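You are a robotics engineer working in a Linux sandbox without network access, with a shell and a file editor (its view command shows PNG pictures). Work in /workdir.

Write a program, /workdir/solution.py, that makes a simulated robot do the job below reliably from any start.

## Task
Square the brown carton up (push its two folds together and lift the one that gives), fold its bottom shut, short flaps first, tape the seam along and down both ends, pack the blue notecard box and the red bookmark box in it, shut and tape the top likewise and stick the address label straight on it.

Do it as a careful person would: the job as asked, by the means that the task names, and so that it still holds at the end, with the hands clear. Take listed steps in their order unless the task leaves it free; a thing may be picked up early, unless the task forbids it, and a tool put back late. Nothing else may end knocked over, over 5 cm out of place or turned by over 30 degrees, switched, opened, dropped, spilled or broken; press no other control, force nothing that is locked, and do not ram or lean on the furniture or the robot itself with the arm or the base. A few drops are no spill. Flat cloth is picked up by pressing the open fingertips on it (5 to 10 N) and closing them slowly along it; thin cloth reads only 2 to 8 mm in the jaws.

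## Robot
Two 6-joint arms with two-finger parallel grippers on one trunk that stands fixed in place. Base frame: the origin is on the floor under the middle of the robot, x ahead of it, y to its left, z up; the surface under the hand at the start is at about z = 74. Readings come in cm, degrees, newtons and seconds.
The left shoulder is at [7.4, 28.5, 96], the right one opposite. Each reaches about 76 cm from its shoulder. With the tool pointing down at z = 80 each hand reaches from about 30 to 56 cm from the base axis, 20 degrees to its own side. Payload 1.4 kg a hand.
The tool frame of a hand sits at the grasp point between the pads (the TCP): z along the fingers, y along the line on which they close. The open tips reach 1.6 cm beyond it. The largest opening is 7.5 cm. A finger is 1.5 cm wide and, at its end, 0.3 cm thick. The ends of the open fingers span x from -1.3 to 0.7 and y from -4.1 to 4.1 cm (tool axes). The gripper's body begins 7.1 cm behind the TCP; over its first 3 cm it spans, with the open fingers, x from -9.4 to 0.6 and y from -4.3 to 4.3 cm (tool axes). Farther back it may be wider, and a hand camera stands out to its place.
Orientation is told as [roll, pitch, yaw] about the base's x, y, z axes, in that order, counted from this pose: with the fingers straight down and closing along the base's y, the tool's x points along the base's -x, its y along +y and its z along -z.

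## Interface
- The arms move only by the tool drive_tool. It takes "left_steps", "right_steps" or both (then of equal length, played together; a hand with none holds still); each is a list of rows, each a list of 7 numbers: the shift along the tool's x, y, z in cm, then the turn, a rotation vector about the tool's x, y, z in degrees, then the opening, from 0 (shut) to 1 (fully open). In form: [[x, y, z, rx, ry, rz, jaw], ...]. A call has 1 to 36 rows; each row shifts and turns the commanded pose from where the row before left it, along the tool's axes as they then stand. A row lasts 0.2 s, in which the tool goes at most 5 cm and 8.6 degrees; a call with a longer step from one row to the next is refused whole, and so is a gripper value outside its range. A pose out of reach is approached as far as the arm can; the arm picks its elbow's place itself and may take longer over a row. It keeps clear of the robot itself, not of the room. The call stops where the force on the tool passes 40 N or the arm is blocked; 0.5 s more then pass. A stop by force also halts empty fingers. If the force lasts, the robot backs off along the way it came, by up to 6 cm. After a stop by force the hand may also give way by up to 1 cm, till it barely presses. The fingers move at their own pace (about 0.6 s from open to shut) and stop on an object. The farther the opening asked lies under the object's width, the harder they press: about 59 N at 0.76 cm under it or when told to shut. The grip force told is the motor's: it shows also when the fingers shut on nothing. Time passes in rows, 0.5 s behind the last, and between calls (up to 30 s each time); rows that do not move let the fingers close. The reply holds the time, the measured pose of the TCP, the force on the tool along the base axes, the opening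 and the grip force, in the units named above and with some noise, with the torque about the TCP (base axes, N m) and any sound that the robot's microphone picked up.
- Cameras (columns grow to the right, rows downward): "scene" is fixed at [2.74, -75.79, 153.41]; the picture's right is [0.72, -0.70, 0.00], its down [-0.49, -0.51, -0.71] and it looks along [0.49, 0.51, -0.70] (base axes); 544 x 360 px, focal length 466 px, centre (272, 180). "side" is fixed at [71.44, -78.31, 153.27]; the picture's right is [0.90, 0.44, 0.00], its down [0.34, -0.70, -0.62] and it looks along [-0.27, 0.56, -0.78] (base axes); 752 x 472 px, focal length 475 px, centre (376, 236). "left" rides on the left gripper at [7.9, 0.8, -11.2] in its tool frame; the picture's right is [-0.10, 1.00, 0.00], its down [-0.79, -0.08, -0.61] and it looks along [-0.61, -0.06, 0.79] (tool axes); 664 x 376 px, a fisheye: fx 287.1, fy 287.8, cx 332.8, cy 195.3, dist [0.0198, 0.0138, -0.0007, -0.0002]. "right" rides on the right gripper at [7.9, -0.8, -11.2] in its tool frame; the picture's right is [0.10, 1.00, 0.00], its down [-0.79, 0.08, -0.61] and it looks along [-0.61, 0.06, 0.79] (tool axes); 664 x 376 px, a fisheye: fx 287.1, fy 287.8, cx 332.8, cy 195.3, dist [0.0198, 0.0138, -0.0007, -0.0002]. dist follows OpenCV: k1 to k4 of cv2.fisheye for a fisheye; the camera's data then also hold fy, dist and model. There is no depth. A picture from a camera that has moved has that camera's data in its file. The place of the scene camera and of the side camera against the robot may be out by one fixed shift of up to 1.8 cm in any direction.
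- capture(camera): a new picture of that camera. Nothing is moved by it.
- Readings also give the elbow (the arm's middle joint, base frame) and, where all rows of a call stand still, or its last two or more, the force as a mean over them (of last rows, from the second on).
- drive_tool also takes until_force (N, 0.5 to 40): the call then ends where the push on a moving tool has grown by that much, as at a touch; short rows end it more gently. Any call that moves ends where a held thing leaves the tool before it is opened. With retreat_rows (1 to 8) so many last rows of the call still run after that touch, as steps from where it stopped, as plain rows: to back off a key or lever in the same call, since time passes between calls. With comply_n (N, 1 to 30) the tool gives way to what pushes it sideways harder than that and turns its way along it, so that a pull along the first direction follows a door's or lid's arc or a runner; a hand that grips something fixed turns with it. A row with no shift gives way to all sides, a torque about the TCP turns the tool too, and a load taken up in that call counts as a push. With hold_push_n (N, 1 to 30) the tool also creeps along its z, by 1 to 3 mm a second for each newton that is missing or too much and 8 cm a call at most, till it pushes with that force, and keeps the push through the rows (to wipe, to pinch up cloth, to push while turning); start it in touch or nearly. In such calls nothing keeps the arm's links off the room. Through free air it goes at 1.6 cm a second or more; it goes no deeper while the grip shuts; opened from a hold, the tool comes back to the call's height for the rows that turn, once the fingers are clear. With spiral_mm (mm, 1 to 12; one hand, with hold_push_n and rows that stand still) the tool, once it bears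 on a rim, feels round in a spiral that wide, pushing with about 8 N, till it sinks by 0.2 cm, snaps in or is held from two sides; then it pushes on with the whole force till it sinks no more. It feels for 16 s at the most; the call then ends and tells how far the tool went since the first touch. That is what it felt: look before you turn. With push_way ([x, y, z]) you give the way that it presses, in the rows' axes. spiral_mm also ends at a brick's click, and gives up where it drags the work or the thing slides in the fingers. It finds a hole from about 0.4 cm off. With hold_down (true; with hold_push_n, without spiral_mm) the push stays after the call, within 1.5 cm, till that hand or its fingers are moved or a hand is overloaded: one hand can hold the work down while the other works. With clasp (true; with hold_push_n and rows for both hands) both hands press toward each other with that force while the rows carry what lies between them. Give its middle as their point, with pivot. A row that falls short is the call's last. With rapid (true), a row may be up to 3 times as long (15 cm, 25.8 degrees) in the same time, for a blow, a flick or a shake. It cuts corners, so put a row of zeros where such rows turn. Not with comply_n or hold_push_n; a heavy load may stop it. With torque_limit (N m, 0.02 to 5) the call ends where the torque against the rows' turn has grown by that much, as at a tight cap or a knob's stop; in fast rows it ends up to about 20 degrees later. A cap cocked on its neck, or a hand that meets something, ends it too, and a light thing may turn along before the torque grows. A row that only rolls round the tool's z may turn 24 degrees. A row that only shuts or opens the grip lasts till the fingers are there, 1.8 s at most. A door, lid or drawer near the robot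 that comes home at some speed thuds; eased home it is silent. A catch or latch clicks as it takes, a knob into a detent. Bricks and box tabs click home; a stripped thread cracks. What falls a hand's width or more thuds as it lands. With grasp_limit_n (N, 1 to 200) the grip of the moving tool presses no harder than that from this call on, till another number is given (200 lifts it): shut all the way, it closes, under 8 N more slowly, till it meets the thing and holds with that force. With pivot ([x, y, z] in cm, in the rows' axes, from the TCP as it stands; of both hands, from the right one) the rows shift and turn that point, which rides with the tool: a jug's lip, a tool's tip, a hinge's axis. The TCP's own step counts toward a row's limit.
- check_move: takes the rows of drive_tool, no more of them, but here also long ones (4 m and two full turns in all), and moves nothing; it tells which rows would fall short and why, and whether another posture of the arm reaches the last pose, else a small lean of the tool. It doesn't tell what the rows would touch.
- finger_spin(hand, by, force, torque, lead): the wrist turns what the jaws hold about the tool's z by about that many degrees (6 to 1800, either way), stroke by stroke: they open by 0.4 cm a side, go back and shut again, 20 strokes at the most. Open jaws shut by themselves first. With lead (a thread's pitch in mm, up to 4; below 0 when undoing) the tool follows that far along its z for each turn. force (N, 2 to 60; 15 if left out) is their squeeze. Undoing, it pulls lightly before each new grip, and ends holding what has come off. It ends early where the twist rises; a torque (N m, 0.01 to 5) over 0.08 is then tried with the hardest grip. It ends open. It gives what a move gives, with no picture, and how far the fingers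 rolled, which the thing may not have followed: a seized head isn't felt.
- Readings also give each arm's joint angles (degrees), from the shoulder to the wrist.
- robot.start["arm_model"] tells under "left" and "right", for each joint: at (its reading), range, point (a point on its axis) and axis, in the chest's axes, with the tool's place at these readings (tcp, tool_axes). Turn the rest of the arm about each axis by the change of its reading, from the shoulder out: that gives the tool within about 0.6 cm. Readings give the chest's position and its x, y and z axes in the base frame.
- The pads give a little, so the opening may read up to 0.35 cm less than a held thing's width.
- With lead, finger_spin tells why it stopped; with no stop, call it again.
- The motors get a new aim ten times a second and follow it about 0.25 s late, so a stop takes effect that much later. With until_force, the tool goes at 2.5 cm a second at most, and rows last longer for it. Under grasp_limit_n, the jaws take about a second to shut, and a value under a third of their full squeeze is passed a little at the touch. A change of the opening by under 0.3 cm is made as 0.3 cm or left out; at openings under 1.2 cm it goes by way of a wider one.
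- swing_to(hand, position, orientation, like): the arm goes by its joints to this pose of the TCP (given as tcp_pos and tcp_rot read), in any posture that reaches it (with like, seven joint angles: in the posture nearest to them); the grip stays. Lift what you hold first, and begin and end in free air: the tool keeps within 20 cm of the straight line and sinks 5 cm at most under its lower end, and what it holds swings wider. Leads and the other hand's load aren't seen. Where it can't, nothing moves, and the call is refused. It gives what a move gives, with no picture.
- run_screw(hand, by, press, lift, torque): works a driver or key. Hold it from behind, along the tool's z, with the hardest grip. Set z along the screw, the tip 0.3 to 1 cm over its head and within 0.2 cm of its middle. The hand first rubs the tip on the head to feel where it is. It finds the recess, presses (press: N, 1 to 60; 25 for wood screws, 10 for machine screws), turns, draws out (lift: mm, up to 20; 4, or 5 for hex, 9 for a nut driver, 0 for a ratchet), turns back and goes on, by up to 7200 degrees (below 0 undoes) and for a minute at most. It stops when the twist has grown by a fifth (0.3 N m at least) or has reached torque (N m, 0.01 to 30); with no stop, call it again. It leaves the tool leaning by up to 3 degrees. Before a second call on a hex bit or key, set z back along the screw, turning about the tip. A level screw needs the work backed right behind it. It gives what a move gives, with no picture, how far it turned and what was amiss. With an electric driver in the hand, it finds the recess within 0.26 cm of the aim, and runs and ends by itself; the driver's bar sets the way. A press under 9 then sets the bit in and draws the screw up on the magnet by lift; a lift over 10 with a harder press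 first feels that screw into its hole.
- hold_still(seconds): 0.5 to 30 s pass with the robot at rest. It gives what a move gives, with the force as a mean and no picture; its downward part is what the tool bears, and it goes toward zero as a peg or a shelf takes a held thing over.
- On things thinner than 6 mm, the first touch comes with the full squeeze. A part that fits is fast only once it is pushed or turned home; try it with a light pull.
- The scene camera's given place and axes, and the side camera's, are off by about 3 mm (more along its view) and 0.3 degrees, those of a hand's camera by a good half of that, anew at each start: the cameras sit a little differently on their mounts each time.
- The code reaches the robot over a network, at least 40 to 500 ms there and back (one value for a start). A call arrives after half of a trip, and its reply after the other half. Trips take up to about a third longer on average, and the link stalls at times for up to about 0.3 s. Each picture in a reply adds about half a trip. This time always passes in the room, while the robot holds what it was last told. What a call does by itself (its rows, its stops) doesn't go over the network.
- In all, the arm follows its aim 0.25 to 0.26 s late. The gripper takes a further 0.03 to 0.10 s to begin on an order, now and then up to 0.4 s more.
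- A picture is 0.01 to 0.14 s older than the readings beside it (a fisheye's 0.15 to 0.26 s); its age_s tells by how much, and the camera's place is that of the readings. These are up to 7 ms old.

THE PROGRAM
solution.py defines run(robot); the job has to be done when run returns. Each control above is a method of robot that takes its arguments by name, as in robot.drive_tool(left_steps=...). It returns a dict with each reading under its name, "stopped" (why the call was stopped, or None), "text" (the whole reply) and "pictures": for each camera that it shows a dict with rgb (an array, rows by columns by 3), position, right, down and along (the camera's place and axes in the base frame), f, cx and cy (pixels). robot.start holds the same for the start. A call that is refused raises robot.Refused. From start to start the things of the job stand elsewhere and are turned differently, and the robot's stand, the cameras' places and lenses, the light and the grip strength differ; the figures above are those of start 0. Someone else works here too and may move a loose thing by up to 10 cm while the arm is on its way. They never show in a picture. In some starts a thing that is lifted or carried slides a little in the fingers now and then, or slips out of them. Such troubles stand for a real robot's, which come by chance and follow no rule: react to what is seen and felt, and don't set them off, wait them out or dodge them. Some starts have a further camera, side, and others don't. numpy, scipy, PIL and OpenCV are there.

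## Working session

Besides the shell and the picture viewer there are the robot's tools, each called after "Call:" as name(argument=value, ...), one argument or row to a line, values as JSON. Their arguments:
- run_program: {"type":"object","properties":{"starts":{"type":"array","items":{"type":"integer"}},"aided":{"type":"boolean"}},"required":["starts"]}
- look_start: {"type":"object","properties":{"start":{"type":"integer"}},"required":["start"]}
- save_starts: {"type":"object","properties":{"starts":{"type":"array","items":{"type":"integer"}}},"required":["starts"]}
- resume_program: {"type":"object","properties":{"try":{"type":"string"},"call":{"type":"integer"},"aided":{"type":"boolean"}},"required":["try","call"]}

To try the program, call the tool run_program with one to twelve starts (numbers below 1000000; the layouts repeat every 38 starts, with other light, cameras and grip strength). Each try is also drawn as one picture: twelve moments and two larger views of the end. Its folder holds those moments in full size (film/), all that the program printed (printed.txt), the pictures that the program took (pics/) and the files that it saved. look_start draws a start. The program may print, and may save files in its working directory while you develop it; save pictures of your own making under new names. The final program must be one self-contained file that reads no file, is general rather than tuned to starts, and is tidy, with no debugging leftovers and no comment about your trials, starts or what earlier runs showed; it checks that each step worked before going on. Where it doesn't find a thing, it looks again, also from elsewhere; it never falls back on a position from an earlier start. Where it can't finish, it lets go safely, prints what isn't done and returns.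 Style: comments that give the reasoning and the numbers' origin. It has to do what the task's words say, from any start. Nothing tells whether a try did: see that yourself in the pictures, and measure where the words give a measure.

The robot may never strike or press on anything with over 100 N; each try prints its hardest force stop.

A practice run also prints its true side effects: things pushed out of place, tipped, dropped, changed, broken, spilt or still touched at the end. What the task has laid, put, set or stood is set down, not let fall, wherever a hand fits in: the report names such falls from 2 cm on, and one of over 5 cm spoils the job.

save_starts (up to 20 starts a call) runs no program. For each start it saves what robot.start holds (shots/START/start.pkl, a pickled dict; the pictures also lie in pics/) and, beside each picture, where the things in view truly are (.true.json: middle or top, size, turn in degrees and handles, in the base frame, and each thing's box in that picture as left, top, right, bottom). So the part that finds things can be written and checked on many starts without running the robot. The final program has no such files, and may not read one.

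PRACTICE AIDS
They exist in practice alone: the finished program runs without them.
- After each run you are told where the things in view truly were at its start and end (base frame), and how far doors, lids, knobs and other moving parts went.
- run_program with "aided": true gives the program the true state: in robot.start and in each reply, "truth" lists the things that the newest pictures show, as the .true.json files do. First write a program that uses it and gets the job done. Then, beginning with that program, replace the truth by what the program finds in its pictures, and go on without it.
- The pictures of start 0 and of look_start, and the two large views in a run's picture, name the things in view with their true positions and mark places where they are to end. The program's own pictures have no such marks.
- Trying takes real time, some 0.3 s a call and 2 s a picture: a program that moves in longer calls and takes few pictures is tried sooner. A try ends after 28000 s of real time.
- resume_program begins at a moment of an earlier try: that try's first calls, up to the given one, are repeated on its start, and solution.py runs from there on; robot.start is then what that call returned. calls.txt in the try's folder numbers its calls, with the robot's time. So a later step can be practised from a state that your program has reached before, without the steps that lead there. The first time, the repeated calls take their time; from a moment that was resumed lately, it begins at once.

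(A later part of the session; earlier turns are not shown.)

```bash
cd /workdir && ls && wc -l src/*.py
```

```text
dev
lg
pics
pv
runs
shots
solution.py
src
start0
v
vw
x
   108 src/00_head.py
   392 src/10_arm.py
   200 src/20_eyes.py
   270 src/30_shapes.py
   326 src/40_room.py
   252 src/50_carry.py
   209 src/60_square.py
   245 src/65_flaps.py
   151 src/70_tape.py
    96 src/75_turn.py
    67 src/77_pack.py
   125 src/80_label.py
   147 src/90_job.py
  2588 total
```

```bash
cd /workdir && cat src/40_room.py
```

```text
# ---------------------------------------------------------------- the workplace

def table_top(views):
    """The table as a box: only at its height do all pictures show the same mottling."""
    patterns, bare = vec([mottling(view) for view in views]).swapaxes(0, 1)
    squares = (patterns ** 2).sum(axis=0)
    shared, whole = (cv2.blur(a, (7, 7)) for a in (patterns.sum(axis=0) ** 2 - squares,
                                                   squares * (bare.sum(axis=0) - 1)))
    alike = shared > 0.6 * whole + 1e-4
    rows, columns = (np.flatnonzero(alike.sum(axis=k) > 12 * PER_CM) for k in (1, 0))
    low, high = PLAN[rows[0], columns[0]] - 10 * Z, PLAN[rows[-1], columns[-1]]
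    return Box((low + high) / 2, np.eye(3), (high - low) / 2)


def leaflet_at(foot):
    """The sheet rises 26.5 cm over 19.3 cm; the wedge under it is taken to be full."""
    turn = turned(Z * wrap(foot.yaw, 180)) @ turned(Y * -54)
    sheet = brick("leaflet", None, (33, 43, 12))
    return replace(sheet, place=foot.place + turn @ vec(15.5, 0, -6), turn=turn)


def feeder_under(label):
    """The label sticks out of its feeder towards the robot."""
    yaw = wrap(label.yaw + 90, 180)
    return FEEDER.slid((*(label.place + 3.5 * level(yaw))[:2], yaw))


def roomiest(candidates, rate, ample=2.0):
    """The first candidate that leaves ample room, or else the one that leaves the most, and that room."""
    best, most = None, -np.inf
    for candidate in candidates:
        room = rate(candidate)
        if room > most:
            best, most = candidate, room
        if room >= ample:
            break
    return best, most


def choose(what, candidates, rate, ample=2.0):
    best, room = roomiest(candidates, rate, ample)
    # The balls and boxes are a little larger than what they stand for.
    check(room > -1, f"there is no room to {what}")
    return best


def least(tests):
    """The least room that the tests find; they end at the first that finds none."""
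    room = np.inf
    for test in tests:
        room = min(room, test())
        if room < 0:
            break
    return room


def best_first(candidates, rate):
    """Those that leave ample room as they come, then the others that leave any, the roomier first."""
    tight = []
    for candidate in candidates:
        room = rate(candidate)
        if room >= 2:
            yield candidate
        elif room > 0:
            tight.append((room, candidate))
    yield from (candidate for _, candidate in sorted(tight, key=lambda pair: -pair[0]))


def check(condition, complaint):
    if not condition:
        raise Failed(complaint)


def apart(first, second):
    """The gap between two boxes along the axis that parts them best; below 0 they overlap."""
    ways = np.c_[first.axes, second.axes].T
    reach = sum(np.abs(ways @ box.axes) @ box.half for box in (first, second))
    return (np.abs(ways @ (first.centre - second.centre)) - reach).max()


# Out of the other arm's way, with the hand high beside the trunk.
REST = vec(-50, -20, 125, 75, 0, 0)
# In the tool's frame: the middle of the part of the picture that the fingers leave free.
GAZE = unit((-0.25, 0, 0.97))


class Work:
    """The robot with all that it has found out about the table and the things on it."""

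    def __init__(self, robot):
        self.robot = robot
        self.arms = Arms(robot)
        self.eyes = Eyes(robot, self.arms)
        self.table = None
        self.things = {}
        # Each thing's place when first taken; for each laden hand, the thing as it lay and the grip.
        self.homes, self.carried = {}, {}

    @property
    def carton(self):
        return self.things["carton"]

    @property
    def edge(self):
        return self.table.centre[0] - self.table.half[0]

    def note(self, thing):
        self.things[thing.name] = thing
        return thing

    def unload(self, hand):
        self.carried.pop(hand, None)
        self.arms.load[hand] = Load()

    def supposing(self, thing):
        """The same workplace with the thing elsewhere, to plan ahead in."""
        supposed = copy(self)
        supposed.things = {**self.things, thing.name: thing}
        return supposed

    def boxes(self, *without):
        """What the arms keep clear of. A wall may stand behind the table and at its right end."""
        if self.table is None:
            # Until it has been seen: anything up to 9 cm tall on the table, 32 cm out of reach.
            return [on_table((60, 0), 0, (84, 240, 9)), on_table((85, 0), 0, (36, 240, 32))]
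        walls = [Box(self.table.centre + way * (self.table.half + 22), np.eye(3), 200 - 180 * np.abs(way))
                 for way in (X, -Y)]
        things = [thing.box() for name, thing in self.things.items() if name not in without]
        return walls + things + [self.table] * ("table" not in without)

    def ease(self, *touched, loads=None, without=(), **ways):
        """The room that the ways leave; the fingers may meet the table and the things given."""
        boxes = self.boxes("table", *without, *(thing.name for thing in touched))
        return self.arms.ease(boxes, [self.table, *(thing.box() for thing in touched)], loads, **ways)

    def gap_round(self, thing, *without):
        """The gap that the thing would keep from the others."""
        box = thing.box()
        return min(apart(box, other) for other in self.boxes("table", thing.name, *without))

    def over_table(self, points):
        """How far the points lie inside the table's outline."""
        return (self.table.half - np.abs(vec(points) - self.table.centre))[..., :2].min()

    def travel(self, *without, **aims):
        """Bring the hands to their aims, one after the other, clearing the way where needed."""
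        def gap(hand):
            return self.arms.clearance(hand, self.arms.joints(hand, aims[hand]), [], aims[hand].jaw)

        for hand in sorted(aims, key=gap, reverse=True):
            other = other_than(hand)
            arrived = other in aims and np.allclose(self.arms.aim[other].place, aims[other].place, atol=0.1)
            if gap(hand) < 4 and not arrived and not self.arms.aim[other].force.any():
                self.rest(other)
            self.arms.travel(hand, aims[hand], self.boxes(*without))

    def rest(self, *hands):
        for hand in hands:
            posture = Posture(self.arms.mount[hand], REST * MIRROR[hand])
            self.arms.travel(hand, Aim(posture.place, posture.turn), self.boxes())

    def picture(self, *cameras):
        # A hand's picture is up to 0.26 s old, so the arms have to be at rest before it.
        self.arms.reply = self.robot.hold_still(seconds=0.5)
        return [self.eyes.take(camera) for camera in cameras]

    def outlooks(self, hand, point, distance, tilts):
        """Poses from which the hand's camera sees the point, those near the present one first."""
        camera, aims = self.eyes.seat[hand][0], []
        for towards, tilt, roll in product(range(-90, 91, 15), tilts, (0, -50, 50)):
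            turn = pointing(towards + (-30 if hand == "left" else 30), tilt, roll) @ axes(GAZE, X).T
            aims.append(Aim(point - turn @ (distance * GAZE + camera), turn))
        now = self.arms.joints(hand)
        return sorted(aims, key=lambda aim: np.linalg.norm(self.arms.joints(hand, aim) - now))

    def look_at(self, hand, point, distance, tilts=(20, 40), facing=Z):
        """Take a picture from where the hand's camera has a free view of a point on a face."""
        other = other_than(hand)
        twin, radii = self.arms.balls(other, self.arms.joints(other))

        def rate(aim):
            line = np.linspace(aim.place + aim.turn @ self.eyes.seat[hand][0], point, 8)[:6]
            free = (np.linalg.norm(line[:, None] - twin, axis=-1) - radii).min() - 3
            return min(free, self.arms.ease(self.boxes(), **{hand: aim, other: self.arms.aim[other]}))

        aims = [aim for aim in self.outlooks(hand, point, distance, tilts) if aim.turn @ GAZE @ facing < -0.4]
        aim, room = roomiest(aims, rate, ample=4)
        if room < 1:
            # The other cameras have to do.
            self.rest(hand)
            return []
        self.travel(**{hand: aim})
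        return self.picture(hand)

    def sights(self, thing, views, radius=None):
        """The best few sights of the thing, where it is thought to be."""
        box = thing.box()
        # The label is seen against its feeder or the carton; all else may hide a thing or pass for it.
        behind = (FEEDER.name, "carton") if thing.name == LABEL.name else ()
        others = [other for name, other in self.things.items() if name not in (thing.name, *behind)]
        sights = [Sight(view, box.centre, radius or np.linalg.norm(box.half) + 3, thing.material, self.table, others)
                  for view in views if (box.centre - view.place) @ view.turn[:, 2] > 0]
        parts = thing.parts()
        return sorted(sights, key=lambda s: -s.weight * np.abs(s.votes * s.cover(parts)).sum())[:5]

    def fit(self, thing, views, shape=None, spread=(1, 1, 5)):
        """The thing as the pictures show it, or None if it is not about where it was thought."""
        thing = best_fit(self.sights(thing, views), shape or thing.slid, vec(spread))
        return thing if self.match(thing, views) > 0.4 else None

    def match(self, thing, views):
        match, seen = agreement(self.sights(thing, views), thing.parts())
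        return match if seen > 0.15 else 0

    def spot(self, thing, views):
        """Roughly where on the whole table the thing is."""
        others = [other for name, other in self.things.items() if name not in (thing.name, FEEDER.name)]
        return search_plan(views, thing, self.table, others)

    def search(self, thing, views):
        return self.fit(self.spot(thing, views), views)

    def fallen_gun(self, views):
        """A gun that has been dropped may lie on either face, stand on its edge or lean on something."""
        flats = [self.spot(replace(GUN, turn=turned(X * over)), views) for over in (0, 180)]
        roll = self.spot(ANY_ROLL, views).place
        sights = [sight for place in (roll, flats[1].place) for sight in self.sights(replace(GUN, place=place), views, 24)]

        def score(gun):
            return sum(sight.score(gun.parts()) for sight in sights)

        guns = (replace(GUN, place=roll - turn @ ROLL, turn=turn) for turn in Rotation.random(1500, 0).as_matrix())
        guns = sorted((gun for gun in guns if gun.parts()[1][:, 2].min() > TABLE - 2), key=score)[-4:]
        # Lying on a face is by far the likeliest, so it wins unless another posture is clearly better.
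        fits = [(best_fit(sights, gun.slid, vec(1.5, 1.5, 6)), 1.08) for gun in flats]
        fits += [(best_fit(sights, gun.tumbled, vec(1.5, 1.5, 1.5, 12, 12, 12)), 1) for gun in guns]
        gun = max(fits, key=lambda fit: score(fit[0]) * fit[1])[0]
        return gun if self.match(gun, views) > 0.5 else None

    def sweep(self, postures=SURVEY):
        """Pictures of the whole table from both hands and the fixed cameras."""
        views = []
        for hand in HANDS:
            self.rest(other_than(hand))
            for q in postures * MIRROR[hand]:
                if self.table is None or self.arms.clearance(hand, q, self.boxes()) > 3:
                    posture = Posture(self.arms.mount[hand], q)
                    self.arms.travel(hand, Aim(posture.place, posture.turn, 0), self.boxes())
                    views += self.picture(hand)
        self.rest(hand)
        return views + self.picture(*self.eyes.fixed)

    def inspect(self, corner=2, flaps=(), otherwise=()):
        """Look at the carton and fit its place and turn, and within those spreads its corner and upper flaps.

        If it is not about where it was thought, it is looked for all over, also in the other postures.
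        """
        views = [view for hand in HANDS for view in self.look_at(hand, self.carton.box().centre, 38)]
        views += self.picture(*self.eyes.fixed)

        def fitted(carton, spread):
            return best_fit(self.sights(carton, views), carton.bent, vec(spread, spread, 4, corner, *flaps))

        found = [fitted(self.carton, 1.5)]
        if self.match(found[0], views) < 0.9:
            for posture in (self.carton, *otherwise):
                rough = self.spot(posture, views)
                # Its two ends look alike, so it is taken to have turned by the smaller angle.
                found.append(fitted(rough.slid((0, 0, 180 * (abs(wrap(rough.yaw - posture.yaw)) > 90))), 2.5))
        best = max(found, key=lambda carton: self.match(carton, views))
        check(self.match(best, views) > 0.7, "the carton is not as it should be")
        return self.note(best)

    def find(self, thing, views):
        """The thing where it now is: near its known place, else anywhere in these or new pictures."""
        found = self.fit(thing, views)
        if not found or self.match(found, views) < 0.75:
            if thing.name == GUN.name:
                return self.find_gun(views)
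            found = max(filter(None, (found, self.search(thing, views))), default=None,
                        key=lambda one: self.match(one, views))
        found = found or self.search(thing, self.sweep())
        check(found, f"the {thing.name} is not to be seen")
        # End for end a plain box is the same.
        return self.note(found.slid((0, 0, 180 * (abs(wrap(found.yaw - thing.yaw)) > 90))))

    def find_gun(self, views):
        """A few pictures do for a gun that lies as it should; any other posture takes a look from all round."""
        gun = self.fallen_gun(views)
        if not gun or gun.turn[2, 2] < 0.999 or self.match(gun, views) < 0.75:
            self.note(gun or self.things[GUN.name])
            gun = self.fallen_gun(views + self.sweep())
        check(gun, "the tape gun is not to be seen")
        return self.note(gun)

    def look_for(self, hand, name):
        """Find a thing that has been dropped."""
        self.rest(hand)
        views = self.picture(*self.eyes.fixed) + self.look_at(hand, self.things[name].place, 45)
        return self.find_gun(views) if name == GUN.name else self.find(self.things[name], views)


def survey(work):
    """Calibrate the arms and cameras, and find the table and all things on it."""
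    views = work.sweep()
    matches, error = calibrate(work.eyes, views)
    # A good fit has over a thousand matches that agree to about 0.03 of a pixel's angle times 100.
    check(matches > 300 and error < 0.1, "the arms could not be calibrated on the table's pattern")
    for hand in HANDS:
        work.arms.aim[hand] = work.arms.measured(hand)
    work.table = table_top(views)
    work.things = {}
    foot = work.search(LEAFLET_FOOT, views)
    if foot:
        work.note(leaflet_at(foot))
    for thing in (GUN, *GOODS, LABEL, lying_carton((0, 0), 0, FLAT)):
        found = work.search(thing, views) or work.search(thing, work.sweep())
        check(found, f"the {thing.name} is not to be seen")
        work.note(found)
    work.note(feeder_under(work.things[LABEL.name]))
    # End for end the flat carton has the same outline but for the slits between its flaps.
    sights = work.sights(work.carton, views)
    work.note(max((best_fit(sights, work.carton.slid((0, 0, turn)).slid, vec(0.5, 0.5, 2)) for turn in (0, 180)),
                  key=lambda carton: sum(sight.score(carton.parts()) for sight in sights)))
```

```bash
cd /workdir && cat src/50_carry.py
```

```text
# ---------------------------------------------------------------- picking and placing

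@dataclass
class Grip:
    """The TCP's pose in a thing's own frame, with the jaws' opening before and width after."""
    place: np.ndarray
    turn: np.ndarray
    opening: float
    width: float

    def aim(self, thing, jaw=0, force=(0, 0, 0), contact=(0, 0, 0)):
        return Aim(thing.place + thing.turn @ self.place, thing.turn @ self.turn, jaw, vec(force),
                   (vec(contact) - self.place) @ self.turn)

    def held(self, thing, tool):
        turn = tool.turn @ self.turn.T
        return replace(thing, place=tool.place - turn @ self.place, turn=turn)

    def showing(self, thing, tool):
        """The same grip, with the thing where it is seen to be."""
        return replace(self, place=(tool.place - thing.place) @ thing.turn, turn=thing.turn.T @ tool.turn)

    def load(self, thing):
        if thing.name == GUN.name:
            weight, centre, balls = GUN_WEIGHT, vec(3.25, 0, 0), GUN_BALLS
        else:
            x, y, radius = thing.size / 2 - (1, 1, 0)
            weight, centre, balls = 0.6, np.zeros(3), vec(list(product((-x, x), (-y, 0, y), [0], [radius])))
        return Load(weight, (centre - self.place) @ self.turn,
                    np.c_[(balls[:, :3] - self.place) @ self.turn, balls[:, 3]])


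def handle_grip(camera_side, tilt, back=6, lean=0):
    """Across the gun's handle, the fingers tilting towards the roll and leaning about the handle."""
    turn = turned(X * lean) @ axes(vec(sin(tilt), 0, -cos(tilt)), camera_side * X)
    return Grip(vec(-back, -1.7, -0.2), turn, *((0.8, 3.5) if abs(lean) == 90 else (0.7, 2.2)))


TAPING = handle_grip(1, 15)
# Upright and close to the roll is best; the other grips are for a gun that lies far off or has fallen.
FETCHING = [handle_grip(side, tilt, back, lean) for lean, back, tilt, side
            in product((0, 90, -90, 180, 20, -20, 35, -35), (6, 10), (20, -15, 45, -45), (-1, 1))]
GUN_WEIGHT = 4.3
GUN_BALLS = vec([(x, -1.7, 0, 1.8) for x in (-13.7, -10.7, -7.7, -4.7)]
                + [(3.75 + 3 * cos(a), 0.85 + 3 * sin(a), z, 2.4) for a in range(0, 360, 60) for z in (-0.8, 0.8)]
                + [(13.3, -4.1, -1, 2.2), (13.3, -4.1, 1, 2.2), (10.3, -3.6, 0, 2.5), (-1.7, -2.6, 0, 2.5)])


def box_grips(thing, tilts=(0, 15, 30)):
    """From above across the width, the fingertips 1.6 cm down its sides."""
    width, _, height = thing.size
    return [Grip(Z * height / 2, pointing(towards, tilt), (width + 1.9) / OPENING, width)
            for tilt in tilts for towards in (90, -90)]


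def ease_of_grip(work, hand, thing, grip):
    aim = grip.aim(thing, grip.opening)
    balls, way = hand_balls(grip.opening), {hand: [aim, aim.lifted(9)]}
    if (aim.place[2] + balls[:, :3] @ aim.turn[2] - balls[:, 3]).min() < TABLE - 0.6:
        return -9
    # Fingers may pass close by a neighbour; 1.5 cm more keeps that from ruling the choice.
    return least((lambda: work.ease(thing, **way) + 1.5,
                  lambda: work.ease(*{**work.things, thing.name: thing}.values(), **way)))


def pick(work, hand, name, plan):
    """Grip the thing as plan(thing) says. Returns the grip, with the thing not yet lifted."""
    arms = work.arms
    for _ in range(3):
        thing = work.things[name]
        grip = plan(thing)
        over = grip.aim(thing, grip.opening).lifted(10)
        # Held as for taping, the camera would be past the roll, which it has to see.
        work.travel(**{hand: over.shifted(5 * thing.turn[:, 0] * (grip is TAPING))})
        found = work.find(thing, work.picture(hand, *work.eyes.fixed))
        if np.linalg.norm(found.place - thing.place) < 2 and np.linalg.norm(turn_of(found.turn @ thing.turn.T)) < 12 \
                and np.linalg.norm(arms.aim[hand].place - over.place) < 6:
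            break
    else:
        raise Failed(f"the {name} does not stay where it was seen")
    aim = grip.aim(found, grip.opening)
    arms.move(**{hand: aim.lifted(5)})
    arms.move(step=1.5, **{hand: aim})
    # Someone may have moved the thing while the hand came down.
    there = work.fit(found, work.picture(hand, *work.eyes.fixed), spread=(0.5, 0.5, 2))
    check(there and np.linalg.norm(there.place - found.place) < 1.2, f"the {name} has been moved")
    # The small boxes are light card: 14 N carries them and leaves them whole.
    width = arms.grip(hand, 0, grasp_limit_n=200 if name == GUN.name else 14)
    check(abs(width - grip.width) < 0.7, f"the {hand} hand has missed the {name}")
    work.homes.setdefault(name, found)
    work.carried[hand], arms.load[hand] = (found, grip), grip.load(found)
    return grip


def seated(work, hand, thing, grip):
    """The grip as the cameras now show it: a thing may have slid or turned between the pads."""
    arms = work.arms
    arms.load[hand] = replace(arms.load[hand], balls=Load().balls)
    views, tool = work.picture(*HANDS, *work.eyes.fixed), arms.measured(hand)

    def slid(change):
        return grip.held(thing, Aim(tool.place + tool.turn @ (change * (1, 0, 1)), tool.turn @ turned(change * Y)))

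    found = work.fit(grip.held(thing, tool), views, slid, (0.5, 4, 0.5))
    if found:
        grip = grip.showing(found, tool)
    arms.load[hand] = grip.load(thing)
    return grip


def put(work, hand, thing, grip, opening=None):
    """Lower the thing from above its place and let go."""
    arms = work.arms
    arms.move(step=1, **{hand: grip.aim(thing).shifted(-0.1 * Z)})
    check(abs(arms.width(hand) - grip.width) < 0.7, f"the {thing.name} is no longer in the {hand} hand")
    work.unload(hand)
    arms.move(**{hand: grip.aim(thing)})
    arms.grip(hand, opening or grip.opening, grasp_limit_n=200)
    arms.move(step=1.5, **{hand: arms.aim[hand].lifted(9)})
    work.note(thing)


# How high things are carried: just over the boxes.
LOW = 4


def skimming(work, hand, thing, grip, first, last):
    """Aims that take the held thing from one aim to another with its lowest point just over the table."""
    ends = [grip.held(thing, aim).place for aim in (first, last)]
    balls, way = grip.load(thing).balls, []
    # Turning joint by joint keeps the wrist within its range.
    turns = Posture(work.arms.mount[hand], np.linspace(*(work.arms.joints(hand, aim) for aim in (first, last)), 16)).turn
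    for place, turn in zip(np.linspace(*ends, 16), turns):
        place = place + turn @ grip.turn.T @ grip.place
        way.append(Aim(vec(*place[:2], TABLE + LOW - (balls[:, :3] @ turn[2] - balls[:, 3]).min()), turn, 0))
    return way + [way[-1].towards(last, k) for k in (0.5, 1)]


def carry(work, hand, name, way):
    """Go that way if it is free, and gently: what slips out then falls least far, and stays where it falls."""
    q = work.arms.joints(hand, way[1:])
    if slack(q).min() > 2 and work.arms.clearance(hand, q, work.boxes(name)).min() > 0.5:
        work.arms.move(step=2.2, turn=5.5, **{hand: way})
    else:
        work.travel(name, **{hand: way[-1]})


def shift(work, hand, name, places, grips):
    """Take the thing to the first of the places that suits, and return that place."""
    def plan(thing):
        nonlocal goal
        usable = [(grip, room) for grip in grips if (room := ease_of_grip(work, hand, thing, grip)) > -1]
        # Pads that close askew to a thing's faces may twist it, so such grips come last.
        pairs = sorted(product(places, usable), key=lambda c: np.abs(c[1][0].turn[:, 1]).max() < 0.99)
        goal, (grip, _) = choose(f"move the {name}", pairs,
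                                 lambda c: min(c[1][1], ease_of_grip(work, hand, c[0], c[1][0])), ample=1.5)
        return grip

    goal = None
    grip = pick(work, hand, name, plan)
    thing = work.things[name]
    work.arms.move(step=1, **{hand: grip.aim(thing).shifted(LOW * Z)})
    carry(work, hand, name, skimming(work, hand, thing, grip, grip.aim(thing), grip.aim(goal).shifted(LOW * Z)))
    put(work, hand, goal, grip)
    return goal


def laid(thing, x, y, yaw):
    return thing.slid((x - thing.place[0], y - thing.place[1], yaw - thing.yaw))


def gun_places(work, yaws):
    """Free places for the gun to the right of the work."""
    places = (laid(GUN, work.edge + x, y, yaw) for yaw, y, x in product(yaws, range(-61, -42, 3), (15, 12, 18, 21)))
    return [place for place in places if work.gap_round(place, "carton") > 2]


def tilted(gun, edge, angle):
    """The lying gun tilted onto that edge of it, which is given as a direction in its own frame."""
    turn = gun.turn @ turned(cross(Z, edge) * angle)
    return replace(gun, turn=turn, place=vec(*gun.place[:2], TABLE - (GUN_BALLS[:, :3] @ turn[2] - GUN_BALLS[:, 3]).min()))


def gun_stages(work):
    """Postures in which the gun can be let go of on its way, each with the one that it then rests in.

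    To be turned over it is stood on its roll and roller in between. Held by its faces it cannot be
    laid quite flat, and settles by itself as the fingers leave.
    """
    flats = [place for yaw in range(0, 360, 30) for place in gun_places(work, [yaw])[2::8]]
    stable = flats + [tilted(flat, *how) for how in ((level(39.5), 90), (Y, 180)) for flat in flats]
    return [*zip(stable, stable),
            *((tilted(flat, edge, angle), flat) for angle, edge in product((25, 45), (Y, -Y)) for flat in flats)]


def next_places(work, goals, room):
    """Of the places that one grip can take the gun to, those from which the fewest more lead to a goal."""
    def grips_at(gun):
        reached = slack(work.arms.joints("right", [grip.aim(gun) for grip in FETCHING])) > 0
        return {k for k in np.flatnonzero(reached) if ease_of_grip(work, "right", gun, FETCHING[k]) > room}

    now, places, stages = grips_at(work.things[GUN.name]), goals, None
    while now and places:
        arriving = set().union(*map(grips_at, places))
        if arriving & now:
            return places
        stages = [(stage, grips_at(resting)) for stage, resting in gun_stages(work)] if stages is None else stages
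        places = [stage for stage, leaving in stages if leaving & arriving]
        stages = [(stage, leaving) for stage, leaving in stages if not leaving & arriving]
    return []


def bring_gun(work, goals):
    """Bring the gun from however it lies to one of the goals, in stages where one grip will not do."""
    for _ in range(6):
        gun = work.things[GUN.name]
        if any(np.linalg.norm(gun.place - goal.place) < 2 and np.linalg.norm(turn_of(gun.turn @ goal.turn.T)) < 6
               for goal in goals):
            return
        places = next_places(work, goals[:12], 0.7) or next_places(work, goals[:12], -1)
        if shift(work, "right", GUN.name, places, FETCHING).turn[2, 2] < 0.99:
            work.look_for("right", GUN.name)
    raise Failed("the tape gun cannot be turned the right way")


def ready_gun(work):
    """The wrist can roll far enough to take the gun for taping only if it lies turned to the left."""
    places = sorted(gun_places(work, (30, 38, 46)), key=lambda place: place.place[1])
    bring_gun(work, [place for place in places if ease_of_grip(work, "right", place, TAPING) > 2.5])


def return_gun(work):
    bring_gun(work, [work.homes[GUN.name]])


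def clear_goods(work):
    """Move each box, where needed, to the left of the work and within easy reach of the left hand."""
    def handy(thing):
        return (thing.box().corners()[:, 1].min() > 11 and
                max(ease_of_grip(work, "left", thing, grip) for grip in box_grips(thing, [0])) > 2)

    # The one farther left goes first, as it may be in the other's way.
    for thing in sorted((work.things[good.name] for good in GOODS), key=lambda thing: -thing.place[1]):
        if not handy(thing):
            spots = sorted(product(work.edge + np.arange(6, 26, 3), range(16, 40, 3), (90, 45, 0, 135)),
                           key=lambda spot: np.linalg.norm(spot[:2] - thing.place[:2]))
            places = (laid(thing, x, y, thing.yaw + wrap(yaw - thing.yaw, 180)) for x, y, yaw in spots)
            places = [place for place in places if work.over_table(place.box().corners()) > 1.5
                      and work.gap_round(place) > 3]
            shift(work, "left", thing.name, list(islice(filter(handy, places), 12)), box_grips(thing))
```

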